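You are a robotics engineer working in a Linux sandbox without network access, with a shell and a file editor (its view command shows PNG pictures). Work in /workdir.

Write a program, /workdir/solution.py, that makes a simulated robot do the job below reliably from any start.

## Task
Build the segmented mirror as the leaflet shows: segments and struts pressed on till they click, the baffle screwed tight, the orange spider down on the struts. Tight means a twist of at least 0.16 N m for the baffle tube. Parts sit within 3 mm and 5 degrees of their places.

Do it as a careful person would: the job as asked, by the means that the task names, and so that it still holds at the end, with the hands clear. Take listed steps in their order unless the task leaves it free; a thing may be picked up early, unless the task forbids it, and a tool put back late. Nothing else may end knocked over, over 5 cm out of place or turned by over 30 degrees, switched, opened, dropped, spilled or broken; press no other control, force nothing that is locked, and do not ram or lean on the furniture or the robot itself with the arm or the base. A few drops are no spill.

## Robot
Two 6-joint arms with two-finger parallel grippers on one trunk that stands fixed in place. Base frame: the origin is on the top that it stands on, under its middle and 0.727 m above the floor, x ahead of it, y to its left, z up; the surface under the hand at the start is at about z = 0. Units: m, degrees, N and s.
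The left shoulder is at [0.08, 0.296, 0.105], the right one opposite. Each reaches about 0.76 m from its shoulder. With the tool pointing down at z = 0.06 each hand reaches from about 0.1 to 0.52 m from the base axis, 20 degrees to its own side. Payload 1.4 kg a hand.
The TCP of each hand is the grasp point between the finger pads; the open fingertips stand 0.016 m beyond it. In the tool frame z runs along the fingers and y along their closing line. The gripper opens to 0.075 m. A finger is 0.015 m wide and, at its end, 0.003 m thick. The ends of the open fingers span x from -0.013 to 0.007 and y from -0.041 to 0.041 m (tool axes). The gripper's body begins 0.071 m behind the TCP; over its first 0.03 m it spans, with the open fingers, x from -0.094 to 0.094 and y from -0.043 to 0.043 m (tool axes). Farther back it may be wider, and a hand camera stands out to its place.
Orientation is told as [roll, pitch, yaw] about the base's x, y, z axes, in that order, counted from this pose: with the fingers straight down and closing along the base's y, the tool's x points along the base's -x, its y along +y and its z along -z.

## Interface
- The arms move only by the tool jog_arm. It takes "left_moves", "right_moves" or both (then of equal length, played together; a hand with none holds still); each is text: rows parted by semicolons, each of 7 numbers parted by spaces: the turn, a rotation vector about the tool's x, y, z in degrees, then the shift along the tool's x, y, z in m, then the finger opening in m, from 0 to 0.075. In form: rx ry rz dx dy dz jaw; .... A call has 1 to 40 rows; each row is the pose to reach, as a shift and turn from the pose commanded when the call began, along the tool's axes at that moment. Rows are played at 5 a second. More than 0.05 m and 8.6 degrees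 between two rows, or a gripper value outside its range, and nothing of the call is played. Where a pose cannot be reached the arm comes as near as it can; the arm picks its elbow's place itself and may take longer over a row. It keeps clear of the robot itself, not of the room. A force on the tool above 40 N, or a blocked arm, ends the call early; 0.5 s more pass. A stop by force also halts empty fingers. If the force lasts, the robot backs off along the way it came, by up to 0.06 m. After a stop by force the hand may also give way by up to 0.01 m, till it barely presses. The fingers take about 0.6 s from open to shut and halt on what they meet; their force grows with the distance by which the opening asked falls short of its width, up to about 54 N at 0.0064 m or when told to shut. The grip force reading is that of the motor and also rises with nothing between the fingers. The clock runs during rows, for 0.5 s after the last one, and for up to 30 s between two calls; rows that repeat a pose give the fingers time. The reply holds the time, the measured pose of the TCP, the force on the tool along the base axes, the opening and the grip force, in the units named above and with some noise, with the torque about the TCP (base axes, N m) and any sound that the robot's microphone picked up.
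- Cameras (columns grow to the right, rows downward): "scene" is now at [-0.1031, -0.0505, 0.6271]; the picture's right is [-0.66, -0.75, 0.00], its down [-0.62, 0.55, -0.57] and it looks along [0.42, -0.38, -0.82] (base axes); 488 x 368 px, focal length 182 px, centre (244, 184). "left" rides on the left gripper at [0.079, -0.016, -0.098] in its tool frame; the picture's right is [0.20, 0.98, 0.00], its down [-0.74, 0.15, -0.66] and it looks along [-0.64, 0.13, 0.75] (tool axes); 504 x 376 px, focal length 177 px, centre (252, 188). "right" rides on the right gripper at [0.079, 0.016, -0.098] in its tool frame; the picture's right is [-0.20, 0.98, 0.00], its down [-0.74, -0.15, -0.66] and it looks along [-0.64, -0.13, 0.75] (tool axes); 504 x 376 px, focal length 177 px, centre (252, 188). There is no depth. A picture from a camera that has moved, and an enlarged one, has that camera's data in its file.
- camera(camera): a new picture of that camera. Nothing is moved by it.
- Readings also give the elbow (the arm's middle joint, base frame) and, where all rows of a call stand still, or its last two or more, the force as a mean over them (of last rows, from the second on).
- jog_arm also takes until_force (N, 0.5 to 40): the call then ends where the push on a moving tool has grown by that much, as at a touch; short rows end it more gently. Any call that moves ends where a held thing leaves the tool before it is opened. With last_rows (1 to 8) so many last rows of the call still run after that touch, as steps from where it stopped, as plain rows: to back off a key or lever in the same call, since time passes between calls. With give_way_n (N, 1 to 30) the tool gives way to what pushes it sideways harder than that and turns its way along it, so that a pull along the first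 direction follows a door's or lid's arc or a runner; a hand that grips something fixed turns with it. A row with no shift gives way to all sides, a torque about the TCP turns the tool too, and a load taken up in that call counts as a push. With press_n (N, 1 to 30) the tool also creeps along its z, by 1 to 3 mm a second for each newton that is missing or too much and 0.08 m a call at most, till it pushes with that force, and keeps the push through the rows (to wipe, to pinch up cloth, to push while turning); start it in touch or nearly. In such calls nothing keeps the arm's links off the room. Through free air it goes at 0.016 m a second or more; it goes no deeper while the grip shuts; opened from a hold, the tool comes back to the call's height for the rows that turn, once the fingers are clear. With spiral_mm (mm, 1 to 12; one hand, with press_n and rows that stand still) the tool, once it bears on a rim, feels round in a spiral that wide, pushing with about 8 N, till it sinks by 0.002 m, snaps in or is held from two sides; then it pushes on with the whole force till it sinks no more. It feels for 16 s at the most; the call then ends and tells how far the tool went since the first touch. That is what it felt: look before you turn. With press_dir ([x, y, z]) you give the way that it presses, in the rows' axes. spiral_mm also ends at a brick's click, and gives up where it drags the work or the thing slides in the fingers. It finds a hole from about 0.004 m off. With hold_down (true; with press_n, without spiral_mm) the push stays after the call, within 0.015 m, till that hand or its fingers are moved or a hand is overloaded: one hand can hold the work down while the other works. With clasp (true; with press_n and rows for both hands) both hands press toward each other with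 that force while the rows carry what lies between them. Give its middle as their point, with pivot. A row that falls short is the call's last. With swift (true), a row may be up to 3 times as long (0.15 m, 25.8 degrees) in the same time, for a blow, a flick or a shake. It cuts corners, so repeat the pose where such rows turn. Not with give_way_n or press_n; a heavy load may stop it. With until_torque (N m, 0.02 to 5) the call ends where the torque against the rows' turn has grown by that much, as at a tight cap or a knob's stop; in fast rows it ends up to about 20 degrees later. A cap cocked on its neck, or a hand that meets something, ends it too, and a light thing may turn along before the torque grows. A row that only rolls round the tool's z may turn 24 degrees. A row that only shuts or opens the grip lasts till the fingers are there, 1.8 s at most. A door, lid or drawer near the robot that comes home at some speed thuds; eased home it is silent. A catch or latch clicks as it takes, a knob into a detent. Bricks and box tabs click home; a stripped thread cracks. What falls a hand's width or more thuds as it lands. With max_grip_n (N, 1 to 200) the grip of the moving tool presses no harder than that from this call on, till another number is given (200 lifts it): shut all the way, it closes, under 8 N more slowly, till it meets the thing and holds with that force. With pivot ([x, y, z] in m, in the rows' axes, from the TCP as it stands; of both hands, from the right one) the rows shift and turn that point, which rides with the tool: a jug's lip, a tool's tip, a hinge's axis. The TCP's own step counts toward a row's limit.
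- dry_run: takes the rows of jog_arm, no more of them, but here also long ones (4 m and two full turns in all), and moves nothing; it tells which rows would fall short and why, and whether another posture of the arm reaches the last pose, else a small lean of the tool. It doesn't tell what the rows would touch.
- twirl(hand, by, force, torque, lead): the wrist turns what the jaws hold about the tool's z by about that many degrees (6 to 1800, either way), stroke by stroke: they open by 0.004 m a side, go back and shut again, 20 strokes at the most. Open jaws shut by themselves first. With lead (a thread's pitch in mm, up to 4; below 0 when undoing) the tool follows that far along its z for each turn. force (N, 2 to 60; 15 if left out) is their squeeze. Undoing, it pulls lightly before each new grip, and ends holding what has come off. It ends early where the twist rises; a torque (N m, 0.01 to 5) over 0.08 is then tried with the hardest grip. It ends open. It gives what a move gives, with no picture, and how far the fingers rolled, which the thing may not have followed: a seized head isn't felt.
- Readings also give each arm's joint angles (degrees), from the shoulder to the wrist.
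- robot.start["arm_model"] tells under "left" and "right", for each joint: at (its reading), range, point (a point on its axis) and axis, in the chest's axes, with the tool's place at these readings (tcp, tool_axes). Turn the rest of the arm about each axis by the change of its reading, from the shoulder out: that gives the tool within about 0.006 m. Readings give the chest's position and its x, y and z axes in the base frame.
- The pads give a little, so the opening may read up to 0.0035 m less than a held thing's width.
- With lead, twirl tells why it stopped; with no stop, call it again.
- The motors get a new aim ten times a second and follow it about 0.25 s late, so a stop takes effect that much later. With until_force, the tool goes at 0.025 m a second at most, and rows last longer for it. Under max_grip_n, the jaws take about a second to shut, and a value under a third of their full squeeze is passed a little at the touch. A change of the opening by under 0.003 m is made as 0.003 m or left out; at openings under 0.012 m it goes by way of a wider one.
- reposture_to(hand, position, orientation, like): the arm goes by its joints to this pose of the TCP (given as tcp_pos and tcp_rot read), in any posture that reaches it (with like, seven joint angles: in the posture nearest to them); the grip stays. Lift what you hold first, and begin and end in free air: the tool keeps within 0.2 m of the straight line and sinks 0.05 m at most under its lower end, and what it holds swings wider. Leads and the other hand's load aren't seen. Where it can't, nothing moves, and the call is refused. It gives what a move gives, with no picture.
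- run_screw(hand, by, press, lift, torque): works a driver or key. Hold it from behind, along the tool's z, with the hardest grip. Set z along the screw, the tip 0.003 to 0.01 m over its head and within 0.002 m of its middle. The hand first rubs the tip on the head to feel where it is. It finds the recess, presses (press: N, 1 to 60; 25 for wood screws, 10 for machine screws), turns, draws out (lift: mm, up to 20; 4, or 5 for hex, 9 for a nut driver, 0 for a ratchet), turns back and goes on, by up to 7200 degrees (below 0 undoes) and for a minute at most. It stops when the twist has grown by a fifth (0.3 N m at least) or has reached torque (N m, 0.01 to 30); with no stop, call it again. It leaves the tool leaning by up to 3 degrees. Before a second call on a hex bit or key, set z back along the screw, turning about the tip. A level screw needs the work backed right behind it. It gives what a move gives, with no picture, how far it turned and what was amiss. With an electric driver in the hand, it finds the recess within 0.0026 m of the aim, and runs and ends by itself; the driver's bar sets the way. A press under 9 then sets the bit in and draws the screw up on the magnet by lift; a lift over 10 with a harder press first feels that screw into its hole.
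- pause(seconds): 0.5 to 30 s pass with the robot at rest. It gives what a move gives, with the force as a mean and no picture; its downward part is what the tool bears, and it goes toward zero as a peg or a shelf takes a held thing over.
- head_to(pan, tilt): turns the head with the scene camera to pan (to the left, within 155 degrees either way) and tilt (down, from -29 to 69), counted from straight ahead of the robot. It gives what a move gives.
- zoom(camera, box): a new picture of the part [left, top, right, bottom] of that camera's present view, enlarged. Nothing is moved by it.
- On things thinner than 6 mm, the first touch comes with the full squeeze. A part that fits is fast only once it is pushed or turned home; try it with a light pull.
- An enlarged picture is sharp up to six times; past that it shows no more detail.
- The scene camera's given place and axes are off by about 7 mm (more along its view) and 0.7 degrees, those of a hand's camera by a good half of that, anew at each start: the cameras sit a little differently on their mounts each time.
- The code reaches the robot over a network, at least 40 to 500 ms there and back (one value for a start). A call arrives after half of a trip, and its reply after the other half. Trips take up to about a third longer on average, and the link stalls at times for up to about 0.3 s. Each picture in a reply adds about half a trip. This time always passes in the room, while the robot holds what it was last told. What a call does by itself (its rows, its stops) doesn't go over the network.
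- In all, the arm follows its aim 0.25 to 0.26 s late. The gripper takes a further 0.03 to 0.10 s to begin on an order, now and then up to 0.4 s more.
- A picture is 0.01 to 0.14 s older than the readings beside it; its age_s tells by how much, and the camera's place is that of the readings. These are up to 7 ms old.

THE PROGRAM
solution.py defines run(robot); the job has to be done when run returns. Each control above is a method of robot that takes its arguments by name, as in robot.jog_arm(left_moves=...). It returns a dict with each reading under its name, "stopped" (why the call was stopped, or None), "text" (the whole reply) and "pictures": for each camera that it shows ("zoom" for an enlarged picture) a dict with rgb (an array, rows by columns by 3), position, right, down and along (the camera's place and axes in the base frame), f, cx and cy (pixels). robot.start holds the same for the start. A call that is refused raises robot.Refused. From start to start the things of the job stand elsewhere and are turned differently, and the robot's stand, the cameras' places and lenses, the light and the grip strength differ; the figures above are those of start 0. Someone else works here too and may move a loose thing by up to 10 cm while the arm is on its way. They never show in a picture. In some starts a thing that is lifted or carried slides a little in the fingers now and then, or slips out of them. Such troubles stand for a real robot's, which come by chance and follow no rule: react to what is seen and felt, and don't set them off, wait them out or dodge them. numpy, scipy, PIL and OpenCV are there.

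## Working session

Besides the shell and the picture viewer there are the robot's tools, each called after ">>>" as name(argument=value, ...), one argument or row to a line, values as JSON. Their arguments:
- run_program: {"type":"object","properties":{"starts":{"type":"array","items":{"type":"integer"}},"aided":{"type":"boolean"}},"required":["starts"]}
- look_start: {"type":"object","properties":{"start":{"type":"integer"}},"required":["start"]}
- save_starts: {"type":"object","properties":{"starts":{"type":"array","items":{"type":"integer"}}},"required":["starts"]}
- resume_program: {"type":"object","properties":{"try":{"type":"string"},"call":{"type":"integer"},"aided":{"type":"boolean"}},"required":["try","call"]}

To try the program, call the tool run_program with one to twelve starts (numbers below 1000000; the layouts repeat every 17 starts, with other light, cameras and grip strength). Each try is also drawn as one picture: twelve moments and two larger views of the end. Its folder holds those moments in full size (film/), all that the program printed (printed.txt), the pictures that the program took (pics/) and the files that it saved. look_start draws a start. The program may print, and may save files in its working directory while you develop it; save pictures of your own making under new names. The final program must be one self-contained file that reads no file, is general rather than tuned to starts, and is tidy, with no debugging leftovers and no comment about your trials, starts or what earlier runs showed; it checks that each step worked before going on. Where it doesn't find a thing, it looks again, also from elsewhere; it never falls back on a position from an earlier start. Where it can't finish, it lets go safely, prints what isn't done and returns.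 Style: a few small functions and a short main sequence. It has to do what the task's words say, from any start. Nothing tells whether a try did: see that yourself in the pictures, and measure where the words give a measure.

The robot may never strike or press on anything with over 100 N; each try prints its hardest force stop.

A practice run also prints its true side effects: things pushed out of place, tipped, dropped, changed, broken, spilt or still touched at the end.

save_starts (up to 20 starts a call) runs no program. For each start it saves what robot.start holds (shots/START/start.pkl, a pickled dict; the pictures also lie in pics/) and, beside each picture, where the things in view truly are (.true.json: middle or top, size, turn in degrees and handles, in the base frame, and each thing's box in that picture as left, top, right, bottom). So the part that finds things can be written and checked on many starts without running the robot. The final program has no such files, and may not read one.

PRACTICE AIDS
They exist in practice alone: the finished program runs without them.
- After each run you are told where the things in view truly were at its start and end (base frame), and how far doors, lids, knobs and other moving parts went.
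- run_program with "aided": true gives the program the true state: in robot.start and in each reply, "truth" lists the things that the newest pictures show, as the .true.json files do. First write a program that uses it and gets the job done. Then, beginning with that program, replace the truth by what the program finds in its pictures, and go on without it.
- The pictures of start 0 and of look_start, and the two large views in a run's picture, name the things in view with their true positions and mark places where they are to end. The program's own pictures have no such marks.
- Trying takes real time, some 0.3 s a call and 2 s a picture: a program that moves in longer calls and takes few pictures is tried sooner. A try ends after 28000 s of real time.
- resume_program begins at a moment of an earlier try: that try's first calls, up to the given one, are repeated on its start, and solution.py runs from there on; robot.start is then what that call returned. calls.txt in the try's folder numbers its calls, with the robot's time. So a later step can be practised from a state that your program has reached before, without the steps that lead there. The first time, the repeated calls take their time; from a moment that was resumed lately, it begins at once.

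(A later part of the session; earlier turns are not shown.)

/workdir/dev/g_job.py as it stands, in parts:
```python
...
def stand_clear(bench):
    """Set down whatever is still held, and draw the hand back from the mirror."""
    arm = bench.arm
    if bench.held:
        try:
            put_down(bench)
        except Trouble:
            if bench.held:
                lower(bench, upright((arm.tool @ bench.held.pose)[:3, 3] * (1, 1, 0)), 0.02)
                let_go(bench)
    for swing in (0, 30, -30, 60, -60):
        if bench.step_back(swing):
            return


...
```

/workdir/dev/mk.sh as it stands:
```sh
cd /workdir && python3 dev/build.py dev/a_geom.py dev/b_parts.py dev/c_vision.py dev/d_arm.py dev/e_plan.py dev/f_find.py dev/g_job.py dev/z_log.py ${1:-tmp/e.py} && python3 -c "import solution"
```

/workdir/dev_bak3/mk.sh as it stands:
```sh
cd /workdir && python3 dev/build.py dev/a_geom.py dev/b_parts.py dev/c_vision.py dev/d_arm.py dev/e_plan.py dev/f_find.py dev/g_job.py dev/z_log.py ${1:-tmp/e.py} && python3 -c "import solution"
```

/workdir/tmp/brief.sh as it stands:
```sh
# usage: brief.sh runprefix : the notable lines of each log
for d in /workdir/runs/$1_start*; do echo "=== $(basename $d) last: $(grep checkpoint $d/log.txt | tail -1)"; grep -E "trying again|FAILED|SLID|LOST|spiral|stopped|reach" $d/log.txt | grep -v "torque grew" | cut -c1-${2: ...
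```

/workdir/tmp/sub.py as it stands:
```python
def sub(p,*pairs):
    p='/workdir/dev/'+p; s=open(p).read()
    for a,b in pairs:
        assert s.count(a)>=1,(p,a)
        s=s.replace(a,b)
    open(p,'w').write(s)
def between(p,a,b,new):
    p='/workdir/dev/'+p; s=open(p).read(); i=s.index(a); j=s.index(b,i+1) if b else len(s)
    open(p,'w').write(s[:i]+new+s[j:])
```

View /workdir/runs/044_start102/film.png

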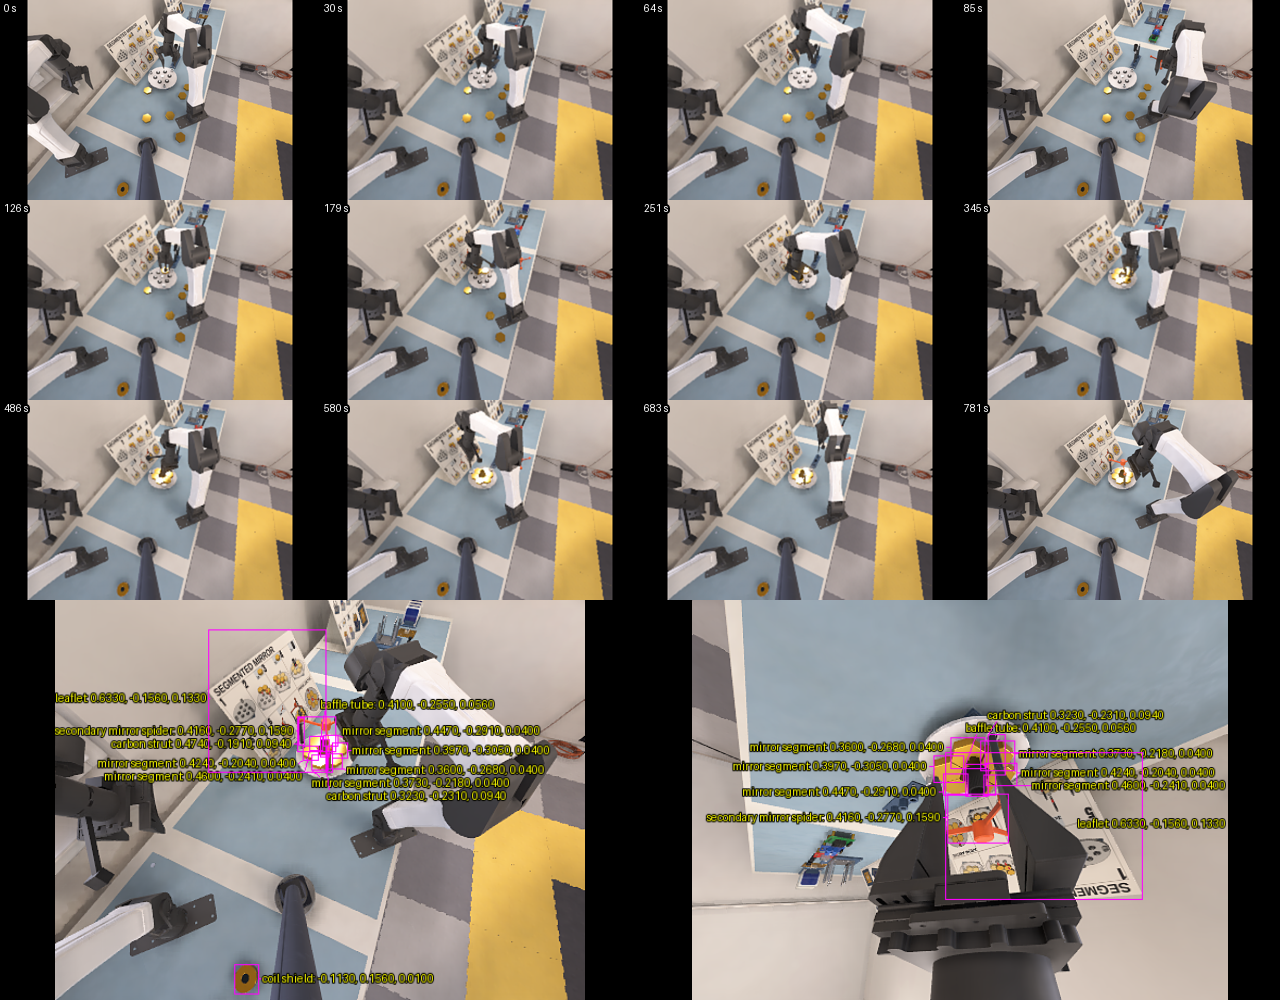

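```bash
cd /workdir/tmp; cat > p68.py <<'EOF'
from sub import *
sub('g_job.py',("for swing in (0, 30, -30, 60, -60):","for swing in (60, -60, 35, -35, 0):"))
EOF
python3 p68.py; cd ..; sh dev/mk.sh
```

```text
(no output)
```

>>> run_program(
  starts=[106,107,108,109,110,111],
  aided=true,
)

```text
start 106: the program ran to its end; ended at 802 s after 513 calls; force stops 0; side effects: none; picture: runs/045_start106/film.png
truly, at the start (base frame, m): secondary mirror spider middle [0.469, -0.613, 0.014], turned -38.0 degrees; mirror segment middle [0.317, -0.38, 0.008], turned -120.0 degrees; mirror segment middle [0.363, -0.484, 0.008], turned 139.0 degrees; mirror segment middle [0.249, -0.102, 0.008], turned -60.0 degrees; mirror segment middle [0.285, -0.187, 0.008], turned 173.0 degrees; mirror segment middle [0.254, 0.029, 0.008], turned -49.0 degrees; mirror segment middle [0.148, -0.04, 0.008], turned -127.0 degrees; baffle tube middle [0.168, -0.178, 0.028], turned -80.0 degrees; carbon strut middle [0.513, -0.4, 0.069], turned -45.0 degrees; carbon strut middle [0.548, -0.435, 0.069], turned -45.0 degrees; carbon strut middle [0.583, -0.47, 0.069], turned -45.0 degrees; leaflet middle [0.54, -0.069, 0.133], turned -50.0 degrees
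truly, at the end (base frame, m): secondary mirror spider middle [0.427, -0.239, 0.159], turned -45.0 degrees; mirror segment middle [0.424, -0.204, 0.04], turned -105.0 degrees; mirror segment middle [0.36, -0.268, 0.04], turned -165.0 degrees; mirror segment middle [0.373, -0.218, 0.04], turned -105.0 degrees; mirror segment middle [0.46, -0.241, 0.04], turned -165.0 degrees; baffle tube middle [0.41, -0.255, 0.056], turned -104.0 degrees; carbon strut middle [0.474, -0.191, 0.094], turned 0.0 degrees; carbon strut middle [0.323, -0.231, 0.094], turned -15.0 degrees; carbon strut middle [0.433, -0.341, 0.094], turned -31.0 degrees; coil shield middle [-0.113, 0.156, 0.01], turned -45.0 degrees; valve core middle [-0.17, 0.226, 0.046], turned -45.0 degrees; leaflet middle [0.54, -0.069, 0.133], turned -50.0 degrees

start 107: the program ran to its end; ended at 819 s after 519 calls; force stops 0; side effects: none; picture: runs/045_start107/film.png
truly, at the start (base frame, m): secondary mirror spider middle [0.596, 0.358, 0.014], turned 98.0 degrees; mirror segment middle [0.103, 0.162, 0.008], turned -139.0 degrees; mirror segment middle [0.425, 0.162, 0.008], turned -42.0 degrees; mirror segment middle [0.298, -0.048, 0.008], turned 104.0 degrees; mirror segment middle [0.23, 0.198, 0.008], turned 28.0 degrees; mirror segment middle [0.34, 0.103, 0.008], turned -43.0 degrees; mirror segment middle [0.258, 0.045, 0.008], turned 154.0 degrees; baffle tube middle [0.392, 0.516, 0.028], turned -89.0 degrees; carbon strut middle [0.47, 0.442, 0.069], turned 45.0 degrees; carbon strut middle [0.506, 0.477, 0.069], turned 45.0 degrees; carbon strut middle [0.541, 0.513, 0.069], turned 45.0 degrees; leaflet middle [0.224, 0.578, 0.133], turned 48.0 degrees
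truly, at the end (base frame, m): secondary mirror spider middle [0.31, 0.355, 0.159], turned 45.0 degrees; mirror segment middle [0.375, 0.326, 0.04], turned -15.0 degrees; mirror segment middle [0.275, 0.353, 0.04], turned -15.0 degrees; mirror segment middle [0.312, 0.39, 0.04], turned 166.0 degrees; mirror segment middle [0.339, 0.289, 0.04], turned 45.0 degrees; mirror segment middle [0.288, 0.303, 0.04], turned -75.0 degrees; mirror segment middle [0.362, 0.376, 0.04], turned -135.0 degrees; baffle tube middle [0.325, 0.339, 0.056], turned -125.0 degrees; carbon strut middle [0.262, 0.403, 0.094], turned 45.0 degrees; carbon strut middle [0.302, 0.252, 0.094], turned -3.0 degrees; carbon strut middle [0.412, 0.363, 0.094], turned 29.0 degrees; leaflet middle [0.224, 0.578, 0.133], turned 48.0 degrees

start 108: the program ran to its end; ended at 770 s after 512 calls; force stops 0; side effects: none; picture: runs/045_start108/film.png
truly, at the start (base frame, m): secondary mirror spider middle [0.633, -0.553, 0.014], turned 41.0 degrees; mirror segment middle [0.255, -0.384, 0.008], turned -90.0 degrees; mirror segment middle [0.081, -0.098, 0.008], turned 27.0 degrees; mirror segment middle [0.291, -0.112, 0.008], turned 118.0 degrees; mirror segment middle [0.184, -0.033, 0.008], turned 49.0 degrees; mirror segment middle [0.234, -0.246, 0.008], turned 8.0 degrees; mirror segment middle [0.261, 0.066, 0.008], turned -41.0 degrees; baffle tube middle [0.396, -0.368, 0.028], turned -77.0 degrees; carbon strut middle [0.477, -0.364, 0.069], turned -45.0 degrees; carbon strut middle [0.513, -0.4, 0.069], turned -45.0 degrees; carbon strut middle [0.548, -0.435, 0.069], turned -45.0 degrees; leaflet middle [0.527, -0.07, 0.133], turned -45.0 degrees
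truly, at the end (base frame, m): secondary mirror spider middle [0.353, -0.214, 0.159], turned 75.0 degrees; mirror segment middle [0.388, -0.169, 0.04], turned -105.0 degrees; mirror segment middle [0.338, -0.182, 0.04], turned 15.0 degrees; mirror segment middle [0.361, -0.269, 0.04], turned 135.0 degrees; mirror segment middle [0.412, -0.256, 0.04], turned -45.0 degrees; mirror segment middle [0.325, -0.233, 0.04], turned 75.0 degrees; mirror segment middle [0.425, -0.206, 0.04], turned -45.0 degrees; baffle tube middle [0.375, -0.219, 0.056], turned 0.0 degrees; carbon strut middle [0.438, -0.156, 0.094], turned -1.0 degrees; carbon strut middle [0.288, -0.196, 0.094], turned 15.0 degrees; carbon strut middle [0.398, -0.306, 0.094], turned -30.0 degrees; coil shield middle [-0.148, 0.191, 0.01], turned -45.0 degrees; leaflet middle [0.527, -0.07, 0.133], turned -45.0 degrees

start 109: the program ran to its end; ended at 1008 s after 560 calls; force stops 0; side effects: none; picture: runs/045_start109/film.png
truly, at the start (base frame, m): secondary mirror spider middle [0.666, -0.573, 0.014], turned 16.0 degrees; mirror segment middle [0.368, -0.443, 0.008], turned -139.0 degrees; mirror segment middle [0.063, -0.093, 0.008], turned 151.0 degrees; mirror segment middle [0.193, -0.192, 0.008], turned 143.0 degrees; mirror segment middle [0.245, -0.119, 0.008], turned -142.0 degrees; mirror segment middle [0.183, -0.364, 0.008], turned -115.0 degrees; mirror segment middle [0.207, -0.047, 0.008], turned 128.0 degrees; baffle tube middle [0.457, -0.469, 0.028], turned -53.0 degrees; carbon strut middle [0.513, -0.4, 0.069], turned -45.0 degrees; carbon strut middle [0.548, -0.435, 0.069], turned -45.0 degrees; carbon strut middle [0.583, -0.47, 0.069], turned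 -45.0 degrees
truly, at the end (base frame, m): secondary mirror spider middle [0.388, -0.248, 0.159], turned 75.0 degrees; mirror segment middle [0.424, -0.204, 0.04], turned -105.0 degrees; mirror segment middle [0.373, -0.218, 0.04], turned 135.0 degrees; mirror segment middle [0.36, -0.268, 0.04], turned -165.0 degrees; mirror segment middle [0.46, -0.241, 0.04], turned -165.0 degrees; mirror segment middle [0.397, -0.305, 0.04], turned -45.0 degrees; mirror segment middle [0.447, -0.291, 0.04], turned 75.0 degrees; baffle tube middle [0.41, -0.255, 0.056], turned -23.0 degrees; carbon strut middle [0.474, -0.191, 0.094], turned 0.0 degrees; carbon strut middle [0.323, -0.231, 0.094], turned -15.0 degrees; carbon strut middle [0.433, -0.342, 0.094], turned -31.0 degrees; coil shield middle [-0.113, 0.156, 0.01], turned -45.0 degrees; valve core middle [-0.17, 0.226, 0.046], turned -45.0 degrees

start 110: the program ran to its end; ended at 797 s after 526 calls; force stops 0; side effects: none; picture: runs/045_start110/film.png
truly, at the start (base frame, m): secondary mirror spider middle [0.5, -0.593, 0.014], turned 170.0 degrees; mirror segment middle [0.264, -0.323, 0.008], turned 41.0 degrees; mirror segment middle [0.136, -0.102, 0.008], turned 32.0 degrees; mirror segment middle [0.015, -0.151, 0.008], turned 15.0 degrees; mirror segment middle [0.19, -0.201, 0.008], turned 34.0 degrees; mirror segment middle [0.241, 0.132, 0.008], turned -152.0 degrees; mirror segment middle [0.147, 0.044, 0.008], turned 54.0 degrees; baffle tube middle [0.215, -0.412, 0.028], turned 90.0 degrees; carbon strut middle [0.442, -0.329, 0.069], turned -45.0 degrees; carbon strut middle [0.477, -0.364, 0.069], turned -45.0 degrees; carbon strut middle [0.513, -0.4, 0.069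], turned -45.0 degrees; leaflet middle [0.517, -0.051, 0.133], turned -43.0 degrees
truly, at the end (base frame, m): secondary mirror spider middle [0.346, -0.206, 0.159], turned -165.0 degrees; mirror segment middle [0.353, -0.134, 0.04], turned -165.0 degrees; mirror segment middle [0.39, -0.17, 0.04], turned 15.0 degrees; mirror segment middle [0.289, -0.197, 0.04], turned -105.0 degrees; mirror segment middle [0.303, -0.147, 0.04], turned 75.0 degrees; mirror segment middle [0.326, -0.234, 0.04], turned 135.0 degrees; mirror segment middle [0.376, -0.221, 0.04], turned 15.0 degrees; baffle tube middle [0.339, -0.184, 0.056], turned 165.0 degrees; carbon strut middle [0.403, -0.12, 0.094], turned 15.0 degrees; carbon strut middle [0.252, -0.161, 0.094], turned 16.0 degrees; leaflet middle [0.517, -0.051, 0.133], turned -43.0 degrees; coil shield middle [-0.184, 0.226, 0.01], turned -45.0 degrees

start 111: the program ran to its end; ended at 920 s after 528 calls; force stops 0; side effects: none; picture: runs/045_start111/film.png
truly, at the start (base frame, m): secondary mirror spider middle [0.213, -0.093, 0.014], turned -162.0 degrees; mirror segment middle [0.323, 0.426, 0.008], turned 120.0 degrees; mirror segment middle [0.151, 0.229, 0.008], turned -150.0 degrees; mirror segment middle [0.437, 0.366, 0.008], turned 22.0 degrees; mirror segment middle [0.271, 0.293, 0.008], turned 23.0 degrees; mirror segment middle [0.498, 0.628, 0.008], turned 65.0 degrees; baffle tube middle [0.058, 0.142, 0.028], turned -129.0 degrees; carbon strut middle [0.237, 0.124, 0.069], turned -135.0 degrees; carbon strut middle [0.202, 0.088, 0.069], turned -135.0 degrees; carbon strut middle [0.166, 0.053, 0.069], turned -135.0 degrees; leaflet middle [0.569, 0.097, 0.133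], turned -127.0 degrees
truly, at the end (base frame, m): secondary mirror spider middle [0.398, 0.21, 0.159], turned -135.0 degrees; mirror segment middle [0.345, 0.19, 0.04], turned 45.0 degrees; mirror segment middle [0.419, 0.263, 0.04], turned -75.0 degrees; mirror segment middle [0.395, 0.176, 0.04], turned -75.0 degrees; mirror segment middle [0.368, 0.277, 0.04], turned 105.0 degrees; mirror segment middle [0.432, 0.213, 0.04], turned 45.0 degrees; mirror segment middle [0.332, 0.24, 0.04], turned 105.0 degrees; baffle tube middle [0.382, 0.226, 0.056], turned -74.0 degrees; carbon strut middle [0.445, 0.163, 0.094], turned -104.0 degrees; carbon strut middle [0.405, 0.313, 0.094], turned -75.0 degrees; carbon strut middle [0.295, 0.203, 0.094], turned -93.0 degrees; computer board middle [-0.093, -0.122, 0.02], turned -140.0 degrees; battery board middle [-0.173, -0.202, 0.022], turned -131.0 degrees
```

```bash
cd /workdir; sh tmp/brief.sh 045 200 14; grep -h parked runs/045_*/log.txt
```

```text
=== 045_start106 last: == checkpoint 11 call 512 clock 797.3
=== 045_start107 last: == checkpoint 11 call 518 clock 814.6
   . 296.3 tool [105.4 160.3  76.2] [-0.28 -9.64 10.45] F [-1.6 -0.7  2. ] w 0.0644 0.0 ["left hand out of reach, approached as far as the arm can: row 3 (row 3: the arm would meet the robot's body; s
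the hand was stopped on its way to the mirror segment; trying again
   . 309.5 tool [130.2 162.   59.3] [  -0.     -9.52 -169.58] F [1.  0.4 1.1] w 0.0644 0.1 ["left hand out of reach, approached as far as the arm can: row 5 (row 5: the arm would meet the robot's body
the hand was stopped on its way to the mirror segment; trying again
   . 322.3 tool [ 83.1 155.2  75.1] [  0.15 -27.3   11.23] F [-1.7  0.5  0.4] w 0.0644 0.2 ["left hand out of reach, approached as far as the arm can: row 2 (row 2: the arm would meet the robot's body
   . 324.1 tool [ 73.1 150.6  98.4] [  0.13 -27.38  10.91] F [ 1.5  1.2 -1.7] w 0.0644 0.1 ['left hand out of reach, approached as far as the arm can: row 5 (row 5: joint 4 at its end (1 is at the sho
the hand was stopped on its way to the mirror segment; trying again
    held 1 [-0.9  0.1 -3. ] [ 0.02 -0.24 -0.36] 0.93 209 [192, 193, 174, 142] SLID
=== 045_start108 last: == checkpoint 11 call 511 clock 765.6
    held 3 [ 0.4 -0.1  3.3] [ 0.35 -3.48  0.14] 0.88 114 [68, 76, 63, 81] SLID
    held 3 [-0.1 -0.1  0.4] [ 0.44 -2.04  0.4 ] 0.77 101 [53, 54, 48, 62] SLID
    held 3 [ 0.  -0.1  0.5] [-0.18 -0.97  0.27] 0.90 95 [68, 68, 61, 69] SLID
    held 3 [ 0.4  0.1 -0.5] [-0.22 -3.31 -0.15] 0.81 68 [33, 35, 31, 44] SLID
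    held 1 [-1.2  0.2  3.2] [ 0.94 -0.06 -0.38] 0.83 60 [37, 47, 41, 36] SLID
   . 668.7 tool [ 385.  -300.5  118.9] [ -1.58 -19.61   1.2 ] F [ 2.4 -0.6  2.2] w 0.0109 56.1 ['the right tool went since the first touch: [0.0006, 0.0022, -0.001]', 'heard: snap', 'stopped in row 3 
      spiral [ 1.4 -0.2  1.5] [1.28 0.59 0.31] ['head pan, tilt: [-27.9, 54.0]', 'heard: snap', 'stopped in row 3 (right hand): it sank and bears again, or is held from two sides; the commanded pose i
=== 045_start109 last: == checkpoint 11 call 559 clock 1003.3
=== 045_start110 last: == checkpoint 11 call 525 clock 793.0
   . 109.0 tool [130.5  43.7  57. ] [ 0.18 -9.85 83.73] F [-0.2 -2.  -1.8] w 0.0 39.9 ['stopped in row 5 (right hand): the held thing left the tool; the commanded pose is now the measured one']
the mirror segment is not in the fingers; trying again
      LOST at [130.7  46.3  37.2] [-0.    0.11 -6.26] 0.0
    held 3 [-0.5 -0.1  1.2] [ 0.15 -1.86  0.11] 0.89 122 [85, 83, 75, 86] SLID
   . 273.3 tool [211.3 111.4  73.3] [  0.1  -19.93  58.8 ] F [-0.6  0.1  1.9] w 0.0644 0.0 ['right hand out of reach, approached as far as the arm can: row 3 (row 3: the arm would meet the other arm; 
the hand was stopped on its way to the mirror segment; trying again
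    held 3 [1.1 0.2 0.1] [ 1.53 -1.91  0.14] 0.94 117 [81, 81, 75, 86] SLID
    held 3 [ 0.3 -0.  -0.1] [-0.12 -3.79 -0.2 ] 0.84 79 [45, 47, 42, 53] SLID
    held 3 [1.7 0.1 4.2] [-0.79  2.23  0.04] 0.82 84 [15, 44, 44, 53] SLID
=== 045_start111 last: == checkpoint 11 call 527 clock 914.3
    held 1 [ 5.5 -0.  -4.3] [-0.4   0.01  0.07] 0.94 148 [15, 103, 91, 87] SLID
parked [ 131.8 -140.6  191.2] [ 179.85   20.11 -113.26]
parked [169.9 160.6 190.5] [179.9   20.24 127.82]
parked [ 105.3 -130.8  186.2] [-179.84   20.22 -104.81]
parked [ 125.7 -138.3  187.5] [ 179.84   19.96 -112.18]
parked [  80.8 -128.6  187.6] [-179.98   20.01  -96.69]
parked [177.2 426.3 188.8] [ 179.84   19.79 -133.08]
```

```bash
cd /workdir; grep -n -B3 -A1 "robot's body" runs/045_start107/log.txt | cut -c1-420; grep -n -A8 "hand was stopped" runs/045_start107/log.txt | tail -9 | cut -c1-200; grep -l "robot's body" runs/*/log.txt; grep -h "other arm" runs/*/log.txt | cut -c1-330
```

```text
143-== checkpoint 5 call 197 clock 290.5
144-  choose mirror segment [119.1 162.2   0.4] [-0.11  0.15 40.5 ] tilt 10 score 0.09
145-    locate [-0.9 -1.3 -0. ] [ 0.11 -0.15  0.09] 0.99 132 0.96
146:   . 296.3 tool [105.4 160.3  76.2] [-0.28 -9.64 10.45] F [-1.6 -0.7  2. ] w 0.0644 0.0 ["left hand out of reach, approached as far as the arm can: row 3 (row 3: the arm would meet the robot's body; short by 0.012 m and 0.0 degrees)"]
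147-the hand was stopped on its way to the mirror segment; trying again
148-  choose mirror segment [119.3 160.6   0.3] [ 0.    0.   40.59] tilt 10 score -0.15
149-    locate [1.  0.1 0.5] [-0.    0.    0.23] 0.89 119 0.93
150:   . 309.5 tool [130.2 162.   59.3] [  -0.     -9.52 -169.58] F [1.  0.4 1.1] w 0.0644 0.1 ["left hand out of reach, approached as far as the arm can: row 5 (row 5: the arm would meet the robot's body; short by 0.006 m and 0.0 degrees)"]
151-the hand was stopped on its way to the mirror segment; trying again
152-  choose mirror segment [119.9 161.3   0.9] [ 0.    0.   40.82] tilt 28 score -0.61
153-    locate [-1.2  0.1  0. ] [ 0.    0.   -0.48] 0.99 135 0.96
154:   . 322.3 tool [ 83.1 155.2  75.1] [  0.15 -27.3   11.23] F [-1.7  0.5  0.4] w 0.0644 0.2 ["left hand out of reach, approached as far as the arm can: row 2 (row 2: the arm would meet the robot's body; short by 0.008 m and 0.0 degrees)"]
155-   . 324.1 tool [ 73.1 150.6  98.4] [  0.13 -27.38  10.91] F [ 1.5  1.2 -1.7] w 0.0644 0.1 ['left hand out of reach, approached as far as the arm can: row 5 (row 5: joint 4 at its end (1 is at the shoulder); short by 0.006 m and 0.0 degrees)']
156:the hand was stopped on its way to the mirror segment; trying again
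157-  choose mirror segment [119.  160.6   0.9] [ 0.    0.   40.34] tilt -10 score -2.31
158-    locate [-0.1  1.9 -0.5] [0.   0.   0.66] 0.76 106 0.94
159-    locate [ 0.2  0.  -0. ] [0. 0. 0.] 0.95 133 0.94
160-    held 0 [-1.   0.3 -0.6] [0.23 0.01 0.23] 0.91 145 [130, 128, 115, 105] 
161-  put_down [170.2 109.5   0. ] [ 0.  0. 20.]
162-    held 1 [-0.  0. -0.] [ 0.08  0.   -0.12] 0.94 149 [140, 140, 126, 113] 
163-      lower [-0.2  0.1  9.1] lag 1.5 [-1.3  0.5  0.1]
164-      lower [ 0.  -0.1  7.9] lag 2.3 [-0.2  0.5  1.5]
runs/019_start5/log.txt
runs/019_start6/log.txt
runs/021_start12/log.txt
runs/021_start3/log.txt
runs/023_start12/log.txt
runs/026_start12/log.txt
runs/027_start22/log.txt
runs/027_start5/log.txt
runs/034_start22/log.txt
runs/045_start107/log.txt
   . 320.3 tool [209.4 110.2  71.6] [  0.01 -19.67  58.96] F [-1.9 -5.5 -1.1] w 0.0634 0.1 ['right hand out of reach, approached as far as the arm can: row 3 (row 3: the arm would meet the other arm; short by 0.009 m and 0.0 degrees)']
   . 340.8 tool [226.8 125.   49.3] [  0.26 -27.8  118.66] F [ 0.1  1.3 -3.4] w 0.0493 57.4 ['right hand out of reach, approached as far as the arm can: row 4 (row 4: the arm would meet the other arm; short by 0.006 m and 0.0 degrees)']
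   . 273.3 tool [211.3 111.4  73.3] [  0.1  -19.93  58.8 ] F [-0.6  0.1  1.9] w 0.0644 0.0 ['right hand out of reach, approached as far as the arm can: row 3 (row 3: the arm would meet the other arm; short by 0.011 m and 0.0 degrees)']
```

```bash
cd /workdir; grep "robot's body" runs/*/log.txt | sed -E 's/F \[.*\] w/w/; s/hand out of reach, approached as far as the arm can://' | cut -c1-260
```

```text
runs/019_start5/log.txt:   . 271.3 tool [125.6 172.6  76.1] [   0.1    -9.67 -109.04] w 0.0643 0.1 ["left  row 3 (row 3: the arm would meet the robot's body; short by 0.012 m and 0.0 degrees)"]
runs/019_start5/log.txt:   . 275.1 tool [124.8 173.8  76.7] [  -0.09   -9.88 -108.75] w 0.0643 0.0 ["left  row 2 (row 2: the arm would meet the robot's body; short by 0.004 m and 0.0 degrees)"]
runs/019_start5/log.txt:   . 279.0 tool [124.5 173.8  76.9] [  -0.19   -9.88 -108.75] w 0.0643 0.0 ["left  row 2 (row 2: the arm would meet the robot's body; short by 0.003 m and 0.0 degrees)"]
runs/019_start5/log.txt:   . 282.9 tool [122.7 174.3  76.8] [   0.09  -10.3  -108.56] w 0.0643 0.0 ["left  row 2 (row 2: the arm would meet the robot's body; short by 0.004 m and 0.0 degrees)"]
runs/019_start5/log.txt:   . 286.8 tool [125.6 173.   76.8] [   0.1   -10.29 -107.96] w 0.0643 0.0 ["left  row 2 (row 2: the arm would meet the robot's body; short by 0.004 m and 0.0 degrees)"]
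runs/019_start5/log.txt:   . 290.7 tool [125.2 175.1  76.8] [   0.11  -10.18 -108.06] w 0.0643 0.2 ["left  row 2 (row 2: the arm would meet the robot's body; short by 0.004 m and 0.0 degrees)"]
runs/019_start6/log.txt:   . 286.3 tool [ 221.7 -248.1   37.2] [ 0.06 -9.78 38.75] w 0.0644 0.1 ["right  row 3 (row 3: the arm would meet the robot's body; short by 0.005 m and 0.0 degrees)"]
runs/019_start6/log.txt:   . 294.9 tool [ 222.6 -248.5   33.5] [ 0.17 -9.98 38.55] w 0.0644 0.0 ["right  row 4 (row 4: the arm would meet the robot's body; short by 0.01 m and 0.0 degrees)"]
runs/019_start6/log.txt:   . 302.4 tool [ 222.7 -248.4   34.8] [ 0.17 -9.98 38.75] w 0.0644 0.1 ["right  row 4 (row 4: the arm would meet the robot's body; short by 0.01 m and 0.0 degrees)"]
runs/019_start6/log.txt:   . 315.6 tool [ 223.4 -247.5   31.5] [ -0.24 -10.09  38.55] w 0.0644 0.1 ["right  row 4 (row 4: the arm would meet the robot's body; short by 0.008 m and 0.0 degrees)"]
runs/019_start6/log.txt:   . 323.3 tool [ 224.2 -246.5   26.3] [ 0.25 -9.87 38.35] w 0.0644 0.2 ["right  row 5 (row 5: the arm would meet the robot's body; short by 0.006 m and 0.0 degrees)"]
runs/019_start6/log.txt:   . 330.8 tool [ 223.9 -247.5   29.1] [ -0.02 -10.19  39.04] w 0.0644 0.0 ["right  row 4 (row 4: the arm would meet the robot's body; short by 0.005 m and 0.0 degrees)"]
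runs/021_start12/log.txt:   . 384.8 tool [ 96.9 -25.2  37.3] [ -0.23  -9.98 159.62] w 0.0634 0.1 ["right  row 4 (row 4: the arm would meet the robot's body; short by 0.008 m and 0.0 degrees)"]
runs/021_start3/log.txt:   . 501.4 tool [ 244.2 -347.5   75.7] [ -1.72   9.84 120.02] w 0.0494 52.0 ["right  row 1 (row 1: the arm would meet the robot's body; short by 0.003 m and 1.0 degrees)"]
runs/021_start3/log.txt:   . 502.4 tool [ 244.2 -347.5   75.7] [ -1.72   9.84 120.02] w 0.0494 51.8 ["right  row 1 (row 1: the arm would meet the robot's body; short by 0.003 m and 1.0 degrees)"]
runs/021_start3/log.txt:   . 503.5 tool [ 244.2 -347.7   75.7] [ -1.72   9.84 120.02] w 0.0494 51.9 ["right  row 1 (row 1: the arm would meet the robot's body; short by 0.004 m and 1.0 degrees)"]
runs/021_start3/log.txt:   . 504.6 tool [ 244.2 -347.7   75.7] [ -1.72   9.84 120.02] w 0.0494 51.4 ["right  row 1 (row 1: the arm would meet the robot's body; short by 0.003 m and 1.0 degrees)"]
runs/021_start3/log.txt:   . 505.6 tool [ 244.2 -347.7   75.6] [ -1.72   9.84 120.02] w 0.0494 51.3 ["right  row 1 (row 1: the arm would meet the robot's body; short by 0.004 m and 1.0 degrees)"]
runs/021_start3/log.txt:   . 506.7 tool [ 244.2 -347.7   75.6] [ -1.72   9.84 120.02] w 0.0494 51.8 ["right  row 1 (row 1: the arm would meet the robot's body; short by 0.003 m and 1.0 degrees)"]
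runs/021_start3/log.txt:   . 508.2 tool [ 244.1 -347.6   75.6] [ -1.72   9.84 120.02] w 0.0494 51.6 ["right  row 2 (row 2: the arm would meet the robot's body; short by 0.003 m and 1.0 degrees)"]
runs/021_start3/log.txt:   . 509.2 tool [ 244.1 -347.6   75.6] [ -1.72   9.84 120.02] w 0.0494 52.4 ["right  row 1 (row 1: the arm would meet the robot's body; short by 0.003 m and 1.0 degrees)"]
runs/021_start3/log.txt:   . 511.4 tool [ 244.2 -347.9   75.5] [ -1.72   9.84 119.92] w 0.0494 52.4 ["right  row 2 (row 2: the arm would meet the robot's body; short by 0.007 m and 1.0 degrees)"]
runs/021_start3/log.txt:   . 512.4 tool [ 244.2 -347.9   75.5] [ -1.72   9.84 119.92] w 0.0494 52.4 ["right  row 1 (row 1: the arm would meet the robot's body; short by 0.011 m and 1.0 degrees)"]
runs/021_start3/log.txt:   . 513.5 tool [ 244.1 -347.9   75.5] [ -1.72   9.84 119.92] w 0.0494 51.8 ["right  row 1 (row 1: the arm would meet the robot's body; short by 0.01 m and 1.0 degrees)"]
runs/021_start3/log.txt:   . 514.5 tool [ 244.1 -347.9   75.5] [ -1.72   9.84 119.92] w 0.0494 51.7 ["right  row 1 (row 1: the arm would meet the robot's body; short by 0.009 m and 1.0 degrees)"]
runs/021_start3/log.txt:   . 515.6 tool [ 244.1 -347.9   75.5] [ -1.72   9.84 119.92] w 0.0494 51.8 ["right  row 1 (row 1: the arm would meet the robot's body; short by 0.01 m and 1.0 degrees)"]
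runs/021_start3/log.txt:   . 516.7 tool [ 244.1 -347.9   75.4] [ -1.72   9.84 119.92] w 0.0494 52.3 ["right  row 1 (row 1: the arm would meet the robot's body; short by 0.01 m and 1.0 degrees)"]
runs/021_start3/log.txt:   . 517.7 tool [ 244.1 -347.9   75.4] [ -1.72   9.84 119.92] w 0.0494 52.6 ["right  row 1 (row 1: the arm would meet the robot's body; short by 0.01 m and 1.0 degrees)"]
runs/021_start3/log.txt:   . 518.8 tool [ 244.1 -347.9   75.4] [ -1.72   9.84 119.92] w 0.0494 52.1 ["right  row 1 (row 1: the arm would meet the robot's body; short by 0.01 m and 1.0 degrees)"]
runs/021_start3/log.txt:   . 519.9 tool [ 244.1 -347.9   75.4] [ -1.72   9.84 119.92] w 0.0494 52.0 ["right  row 1 (row 1: the arm would meet the robot's body; short by 0.01 m and 1.0 degrees)"]
runs/021_start3/log.txt:   . 522.8 tool [ 244.1 -347.9   75.4] [ -1.73   9.83 119.82] w 0.0494 51.9 ["right  row 1 (row 1: the arm would meet the robot's body; short by 0.003 m and 0.0 degrees)"]
runs/021_start3/log.txt:   . 536.7 tool [ 244.2 -347.5   75.6] [ -1.93   9.94 120.  ] w 0.0494 52.1 ["right  row 1, 2, 3 (row 1: the arm would meet the robot's body; short by 0.0 m and 0.0 degrees)"]
runs/021_start3/log.txt:   . 561.8 tool [ 247.1 -349.4   68. ] [ -1.63  11.13 119.46] w 0.0494 52.1 ["right  row 1 (row 1: the arm would meet the robot's body; short by 0.006 m and 2.0 degrees)"]
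runs/021_start3/log.txt:   . 562.9 tool [ 247.  -349.4   68. ] [ -1.53  11.13 119.47] w 0.0494 51.9 ["right  row 1 (row 1: the arm would meet the robot's body; short by 0.007 m and 2.0 degrees)"]
runs/021_start3/log.txt:   . 563.9 tool [ 247.  -349.5   68. ] [ -1.53  11.13 119.47] w 0.0494 52.3 ["right  row 1 (row 1: the arm would meet the robot's body; short by 0.006 m and 2.0 degrees)"]
runs/021_start3/log.txt:   . 564.9 tool [ 247.  -349.5   68. ] [ -1.53  11.13 119.47] w 0.0494 52.0 ["right  row 1 (row 1: the arm would meet the robot's body; short by 0.006 m and 2.0 degrees)"]
runs/021_start3/log.txt:   . 566.3 tool [ 247.  -349.4   68. ] [ -1.54  11.22 119.45] w 0.0494 52.2 ["right  row 1 (row 1: the arm would meet the robot's body; short by 0.006 m and 2.0 degrees)"]
runs/021_start3/log.txt:   . 567.3 tool [ 247.  -349.6   68. ] [ -1.54  11.22 119.45] w 0.0494 51.9 ["right  row 1 (row 1: the arm would meet the robot's body; short by 0.006 m and 2.0 degrees)"]
runs/021_start3/log.txt:   . 568.4 tool [ 247.  -349.6   67.9] [ -1.54  11.22 119.45] w 0.0494 51.7 ["right  row 1 (row 1: the arm would meet the robot's body; short by 0.007 m and 2.0 degrees)"]
runs/021_start3/log.txt:   . 570.2 tool [ 247.  -349.6   67.9] [ -1.54  11.22 119.45] w 0.0494 52.0 ["right  row 1 (row 1: the arm would meet the robot's body; short by 0.004 m and 0.0 degrees)"]
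runs/021_start3/log.txt:   . 588.5 tool [ 248.4 -349.6   66.4] [ -1.22  12.82 119.05] w 0.0494 51.7 ["right  row 3 (row 3: the arm would meet the robot's body; short by 0.0 m and 0.0 degrees)", 'the right tool went since the first touch: [0.002, -0.0002, -0.00
runs/021_start3/log.txt:   . 596.3 tool [ 247.4 -350.    59.7] [ -0.94  13.21 119.31] w 0.0494 52.4 ["right  row 1 (row 1: the arm would meet the robot's body; short by 0.003 m and 0.0 degrees)"]
runs/021_start3/log.txt:   . 597.6 tool [ 248.7 -349.5   61.8] [ -1.13  13.22 119.41] w 0.0494 52.3 ["right  row 2 (row 2: the arm would meet the robot's body; short by 0.005 m and 0.0 degrees)"]
runs/023_start12/log.txt:   . 305.4 tool [ 95.8 -25.8  37. ] [ -0.18  -9.8  159.54] w 0.0634 0.1 ["right  row 4 (row 4: the arm would meet the robot's body; short by 0.008 m and 0.0 degrees)"]
runs/026_start12/log.txt:   . 247.2 tool [ 94.6 -25.8  36.3] [ -0.02  -9.8  159.76] w 0.0643 0.1 ["right  row 4 (row 4: the arm would meet the robot's body; short by 0.008 m and 0.0 degrees)"]
runs/026_start12/log.txt:   . 330.0 tool [ 97.1 -24.9  36.7] [  0.08 -10.2  158.94] w 0.0643 0.1 ["right  row 4 (row 4: the arm would meet the robot's body; short by 0.007 m and 0.0 degrees)"]
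runs/027_start22/log.txt:   . 287.2 tool [107.3 157.8  76.5] [-0.09 -9.85 11.07] w 0.0645 0.1 ["left  row 3 (row 3: the arm would meet the robot's body; short by 0.012 m and 0.0 degrees)"]
runs/027_start22/log.txt:   . 299.8 tool [130.4 163.   60.4] [  -0.09   -9.74 -169.47] w 0.0645 0.1 ["left  row 4 (row 4: the arm would meet the robot's body; short by 0.004 m and 0.0 degrees)"]
runs/027_start22/log.txt:   . 308.1 tool [118.2 162.8  72.9] [  -0.32   -0.19 -109.49] w 0.0645 0.1 ["left  row 3 (row 3: the arm would meet the robot's body; short by 0.01 m and 0.0 degrees)"]
runs/027_start5/log.txt:   . 288.0 tool [106.2 158.4  75.8] [-0.21 -9.48 11.04] w 0.0643 0.1 ["left  row 3 (row 3: the arm would meet the robot's body; short by 0.014 m and 0.0 degrees)"]
runs/027_start5/log.txt:   . 300.7 tool [130.8 163.5  57.5] [  -0.14   -9.65 -168.97] w 0.0643 0.0 ["left  row 5 (row 5: the arm would meet the robot's body; short by 0.005 m and 0.0 degrees)"]
runs/027_start5/log.txt:   . 308.9 tool [118.3 161.2  72.7] [  -0.31   -0.29 -109.02] w 0.0643 0.1 ["left  row 3 (row 3: the arm would meet the robot's body; short by 0.01 m and 0.0 degrees)"]
runs/034_start22/log.txt:   . 898.0 tool [282.9 353.2  59.9] [ -2.29 -29.2   16.37] w 0.0493 50.8 ["left  row 3 (row 3: the arm would meet the robot's body; short by 0.0 m and 0.0 degrees)", 'the left tool went since the first touch: [0.0007, 0.0008, 0.0]']
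runs/045_start107/log.txt:   . 296.3 tool [105.4 160.3  76.2] [-0.28 -9.64 10.45] w 0.0644 0.0 ["left  row 3 (row 3: the arm would meet the robot's body; short by 0.012 m and 0.0 degrees)"]
runs/045_start107/log.txt:   . 309.5 tool [130.2 162.   59.3] [  -0.     -9.52 -169.58] w 0.0644 0.1 ["left  row 5 (row 5: the arm would meet the robot's body; short by 0.006 m and 0.0 degrees)"]
runs/045_start107/log.txt:   . 322.3 tool [ 83.1 155.2  75.1] [  0.15 -27.3   11.23] w 0.0644 0.2 ["left  row 2 (row 2: the arm would meet the robot's body; short by 0.008 m and 0.0 degrees)"]
```

>>> run_program(
  starts=[112,113,114,115,116,118],
  aided=true,
)

```text
start 112: the program ran to its end; ended at 914 s after 500 calls; force stops 0; side effects: none; picture: runs/046_start112/film.png
truly, at the start (base frame, m): secondary mirror spider middle [0.449, -0.553, 0.014], turned 127.0 degrees; mirror segment middle [0.252, -0.096, 0.008], turned -103.0 degrees; mirror segment middle [0.23, -0.285, 0.008], turned 178.0 degrees; mirror segment middle [0.278, -0.372, 0.008], turned -39.0 degrees; mirror segment middle [0.151, -0.194, 0.008], turned -141.0 degrees; mirror segment middle [-0.002, -0.198, 0.008], turned 76.0 degrees; mirror segment middle [0.179, -0.002, 0.008], turned -91.0 degrees; baffle tube middle [0.239, -0.447, 0.028], turned 36.0 degrees; carbon strut middle [0.477, -0.364, 0.069], turned -45.0 degrees; carbon strut middle [0.513, -0.4, 0.069], turned -45.0 degrees; carbon strut middle [0.548, -0.435, 0.069], turned -45.0 degrees; leaflet middle [0.57, -0.152, 0.133], turned -50.0 degrees
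truly, at the end (base frame, m): secondary mirror spider middle [0.381, -0.241, 0.159], turned -165.0 degrees; mirror segment middle [0.412, -0.256, 0.04], turned -165.0 degrees; mirror segment middle [0.338, -0.182, 0.04], turned -105.0 degrees; mirror segment middle [0.388, -0.169, 0.04], turned -45.0 degrees; mirror segment middle [0.325, -0.233, 0.04], turned -104.0 degrees; mirror segment middle [0.361, -0.269, 0.04], turned -165.0 degrees; mirror segment middle [0.425, -0.206, 0.04], turned -105.0 degrees; baffle tube middle [0.375, -0.219, 0.056], turned 92.0 degrees; carbon strut middle [0.438, -0.156, 0.094], turned 0.0 degrees; carbon strut middle [0.288, -0.196, 0.094], turned 15.0 degrees; carbon strut middle [0.398, -0.306, 0.094], turned -30.0 degrees; coil shield middle [-0.148, 0.191, 0.01], turned -45.0 degrees; valve core middle [-0.205, 0.262, 0.046], turned -45.0 degrees

start 113: the program ran to its end; ended at 740 s after 512 calls; force stops 0; side effects: none; picture: runs/046_start113/film.png
truly, at the start (base frame, m): secondary mirror spider middle [0.671, 0.395, 0.014], turned 62.0 degrees; mirror segment middle [0.178, 0.28, 0.008], turned 91.0 degrees; mirror segment middle [0.46, 0.235, 0.008], turned 0.0 degrees; mirror segment middle [0.396, 0.073, 0.008], turned 150.0 degrees; mirror segment middle [0.107, 0.128, 0.008], turned 118.0 degrees; mirror segment middle [0.271, -0.088, 0.008], turned 177.0 degrees; mirror segment middle [0.251, 0.173, 0.008], turned -87.0 degrees; baffle tube middle [0.35, 0.135, 0.028], turned -140.0 degrees; carbon strut middle [0.47, 0.442, 0.069], turned 45.0 degrees; carbon strut middle [0.506, 0.477, 0.069], turned 45.0 degrees; carbon strut middle [0.541, 0.513, 0.069], turned 45.0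 degrees; leaflet middle [0.223, 0.558, 0.133], turned 46.0 degrees
truly, at the end (base frame, m): secondary mirror spider middle [0.31, 0.356, 0.159], turned 45.0 degrees; mirror segment middle [0.375, 0.326, 0.04], turned 165.0 degrees; mirror segment middle [0.312, 0.39, 0.04], turned 45.0 degrees; mirror segment middle [0.275, 0.353, 0.04], turned -135.0 degrees; mirror segment middle [0.339, 0.289, 0.04], turned 105.0 degrees; mirror segment middle [0.288, 0.303, 0.04], turned 165.0 degrees; mirror segment middle [0.362, 0.376, 0.04], turned -15.0 degrees; baffle tube middle [0.325, 0.339, 0.056], turned -93.0 degrees; carbon strut middle [0.262, 0.403, 0.094], turned 44.0 degrees; carbon strut middle [0.302, 0.252, 0.094], turned 0.0 degrees; carbon strut middle [0.412, 0.363, 0.094], turned 29.0 degrees; coil shield middle [-0.085, -0.184, 0.01], turned 45.0 degrees; leaflet middle [0.223, 0.558, 0.133], turned 46.0 degrees; valve core middle [-0.156, -0.24, 0.046], turned 45.0 degrees

start 114: the program ran to its end; ended at 920 s after 538 calls; force stops 0; side effects: none; picture: runs/046_start114/film.png
truly, at the start (base frame, m): secondary mirror spider middle [0.627, -0.657, 0.014], turned -131.0 degrees; mirror segment middle [0.26, -0.277, 0.008], turned -24.0 degrees; mirror segment middle [0.15, -0.213, 0.008], turned -104.0 degrees; mirror segment middle [0.35, -0.37, 0.008], turned 149.0 degrees; mirror segment middle [0.248, -0.163, 0.008], turned -24.0 degrees; mirror segment middle [0.286, -0.071, 0.008], turned -55.0 degrees; mirror segment middle [0.103, -0.028, 0.008], turned 69.0 degrees; baffle tube middle [0.443, -0.505, 0.028], turned -161.0 degrees; carbon strut middle [0.513, -0.4, 0.069], turned -45.0 degrees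; carbon strut middle [0.548, -0.435, 0.069], turned -45.0 degrees; carbon strut middle [0.583, -0.47, 0.069], turned -45.0 degrees
truly, at the end (base frame, m): secondary mirror spider middle [0.427, -0.238, 0.159], turned -45.0 degrees; mirror segment middle [0.373, -0.218, 0.04], turned -105.0 degrees; mirror segment middle [0.424, -0.204, 0.04], turned 75.0 degrees; mirror segment middle [0.447, -0.291, 0.04], turned -105.0 degrees; mirror segment middle [0.36, -0.268, 0.04], turned -45.0 degrees; baffle tube middle [0.41, -0.255, 0.056], turned 178.0 degrees; carbon strut middle [0.474, -0.191, 0.094], turned 2.0 degrees; carbon strut middle [0.323, -0.231, 0.094], turned 1.0 degrees; carbon strut middle [0.433, -0.341, 0.094], turned -31.0 degrees; coil shield middle [-0.113, 0.156, 0.01], turned -45.0 degrees; valve core middle [-0.17, 0.226, 0.046], turned -45.0 degrees; leaflet middle [0.56, -0.128, 0.133], turned -45.0 degrees

start 115: the program ran to its end; ended at 885 s after 526 calls; force stops 0; side effects: none; picture: runs/046_start115/film.png
truly, at the start (base frame, m): secondary mirror spider middle [0.125, 0.107, 0.014], turned -146.0 degrees; mirror segment middle [0.664, -0.446, 0.008], turned 132.0 degrees; mirror segment middle [0.404, -0.147, 0.008], turned 112.0 degrees; mirror segment middle [0.445, -0.331, 0.008], turned -172.0 degrees; mirror segment middle [0.505, -0.454, 0.008], turned 151.0 degrees; mirror segment middle [0.572, -0.285, 0.008], turned 106.0 degrees; mirror segment middle [0.34, -0.446, 0.008], turned 128.0 degrees; baffle tube middle [0.244, -0.133, 0.028], turned 146.0 degrees; carbon strut middle [0.194, -0.166, 0.069], turned 135.0 degrees; carbon strut middle [0.159, -0.131, 0.069], turned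 135.0 degrees; carbon strut middle [0.124, -0.095, 0.069], turned 135.0 degrees; leaflet middle [0.229, -0.562, 0.133], turned 134.0 degrees
truly, at the end (base frame, m): secondary mirror spider middle [0.281, -0.327, 0.159], turned 135.0 degrees; mirror segment middle [0.31, -0.261, 0.04], turned -165.0 degrees; mirror segment middle [0.26, -0.274, 0.04], turned 74.0 degrees; mirror segment middle [0.247, -0.325, 0.04], turned 135.0 degrees; mirror segment middle [0.284, -0.361, 0.04], turned 135.0 degrees; mirror segment middle [0.347, -0.298, 0.04], turned 135.0 degrees; mirror segment middle [0.334, -0.348, 0.04], turned -165.0 degrees; baffle tube middle [0.297, -0.311, 0.056], turned 108.0 degrees; carbon strut middle [0.274, -0.224, 0.094], turned 105.0 degrees; carbon strut middle [0.233, -0.375, 0.094], turned 74.0 degrees; carbon strut middle [0.384, -0.334, 0.094], turned 60.0 degrees; computer board middle [-0.051, 0.164, 0.02], turned 130.0 degrees; battery board middle [-0.131, 0.244, 0.022], turned 139.0 degrees; leaflet middle [0.229, -0.562, 0.133], turned 134.0 degrees

start 116: the program ran to its end; ended at 769 s after 547 calls; force stops 0; side effects: none; picture: runs/046_start116/film.png
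truly, at the start (base frame, m): secondary mirror spider middle [0.524, -0.612, 0.014], turned 149.0 degrees; mirror segment middle [0.333, -0.407, 0.008], turned 105.0 degrees; mirror segment middle [0.395, -0.477, 0.008], turned 177.0 degrees; mirror segment middle [0.191, -0.242, 0.008], turned 25.0 degrees; mirror segment middle [0.235, -0.143, 0.008], turned 49.0 degrees; mirror segment middle [0.358, 0.076, 0.008], turned -87.0 degrees; mirror segment middle [0.24, -0.36, 0.008], turned 155.0 degrees; baffle tube middle [0.704, -0.386, 0.028], turned -161.0 degrees; carbon strut middle [0.513, -0.4, 0.069], turned -45.0 degrees; carbon strut middle [0.548, -0.435, 0.069], turned -45.0 degrees; carbon strut middle [0.583, -0.47, 0.069], turned -45.0 degrees; leaflet middle [0.574, -0.103, 0.133], turned -37.0 degrees
truly, at the end (base frame, m): secondary mirror spider middle [0.416, -0.276, 0.159], turned -165.0 degrees; mirror segment middle [0.373, -0.218, 0.04], turned 135.0 degrees; mirror segment middle [0.36, -0.268, 0.04], turned 75.0 degrees; mirror segment middle [0.46, -0.241, 0.04], turned 75.0 degrees; mirror segment middle [0.397, -0.305, 0.04], turned -165.0 degrees; mirror segment middle [0.424, -0.204, 0.04], turned 135.0 degrees; baffle tube middle [0.41, -0.255, 0.056], turned -148.0 degrees; carbon strut middle [0.474, -0.191, 0.094], turned -15.0 degrees; carbon strut middle [0.323, -0.231, 0.094], turned -15.0 degrees; carbon strut middle [0.433, -0.341, 0.094], turned -32.0 degrees; coil shield middle [-0.113, 0.156, 0.01], turned -45.0 degrees; valve core middle [-0.17, 0.226, 0.046], turned -45.0 degrees

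start 118: the program ran to its end; ended at 688 s after 507 calls; force stops 0; side effects: none; picture: runs/046_start118/film.png
truly, at the start (base frame, m): secondary mirror spider middle [0.618, -0.625, 0.014], turned 81.0 degrees; mirror segment middle [0.376, -0.415, 0.008], turned -8.0 degrees; mirror segment middle [0.318, -0.064, 0.008], turned 23.0 degrees; mirror segment middle [0.25, -0.171, 0.008], turned -63.0 degrees; mirror segment middle [0.259, 0.02, 0.008], turned -104.0 degrees; mirror segment middle [0.204, -0.319, 0.008], turned 156.0 degrees; mirror segment middle [0.105, -0.1, 0.008], turned -158.0 degrees; baffle tube middle [0.395, -0.517, 0.028], turned -86.0 degrees; carbon strut middle [0.513, -0.4, 0.069], turned -45.0 degrees; carbon strut middle [0.548, -0.435, 0.069], turned -45.0 degrees; carbon strut middle [0.583, -0.47, 0.069], turned -45.0 degrees
truly, at the end (base frame, m): secondary mirror spider middle [0.416, -0.276, 0.159], turned -165.0 degrees; mirror segment middle [0.373, -0.218, 0.04], turned 75.0 degrees; mirror segment middle [0.46, -0.241, 0.04], turned 14.0 degrees; mirror segment middle [0.447, -0.291, 0.04], turned -105.0 degrees; mirror segment middle [0.424, -0.204, 0.04], turned -165.0 degrees; mirror segment middle [0.397, -0.305, 0.04], turned -165.0 degrees; mirror segment middle [0.36, -0.268, 0.04], turned -165.0 degrees; baffle tube middle [0.41, -0.255, 0.056], turned -48.0 degrees; carbon strut middle [0.474, -0.191, 0.094], turned 2.0 degrees; carbon strut middle [0.323, -0.231, 0.094], turned -15.0 degrees; carbon strut middle [0.433, -0.342, 0.094], turned -30.0 degrees; coil shield middle [-0.113, 0.156, 0.01], turned -45.0 degrees; valve core middle [-0.17, 0.226, 0.046], turned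 -45.0 degrees
```

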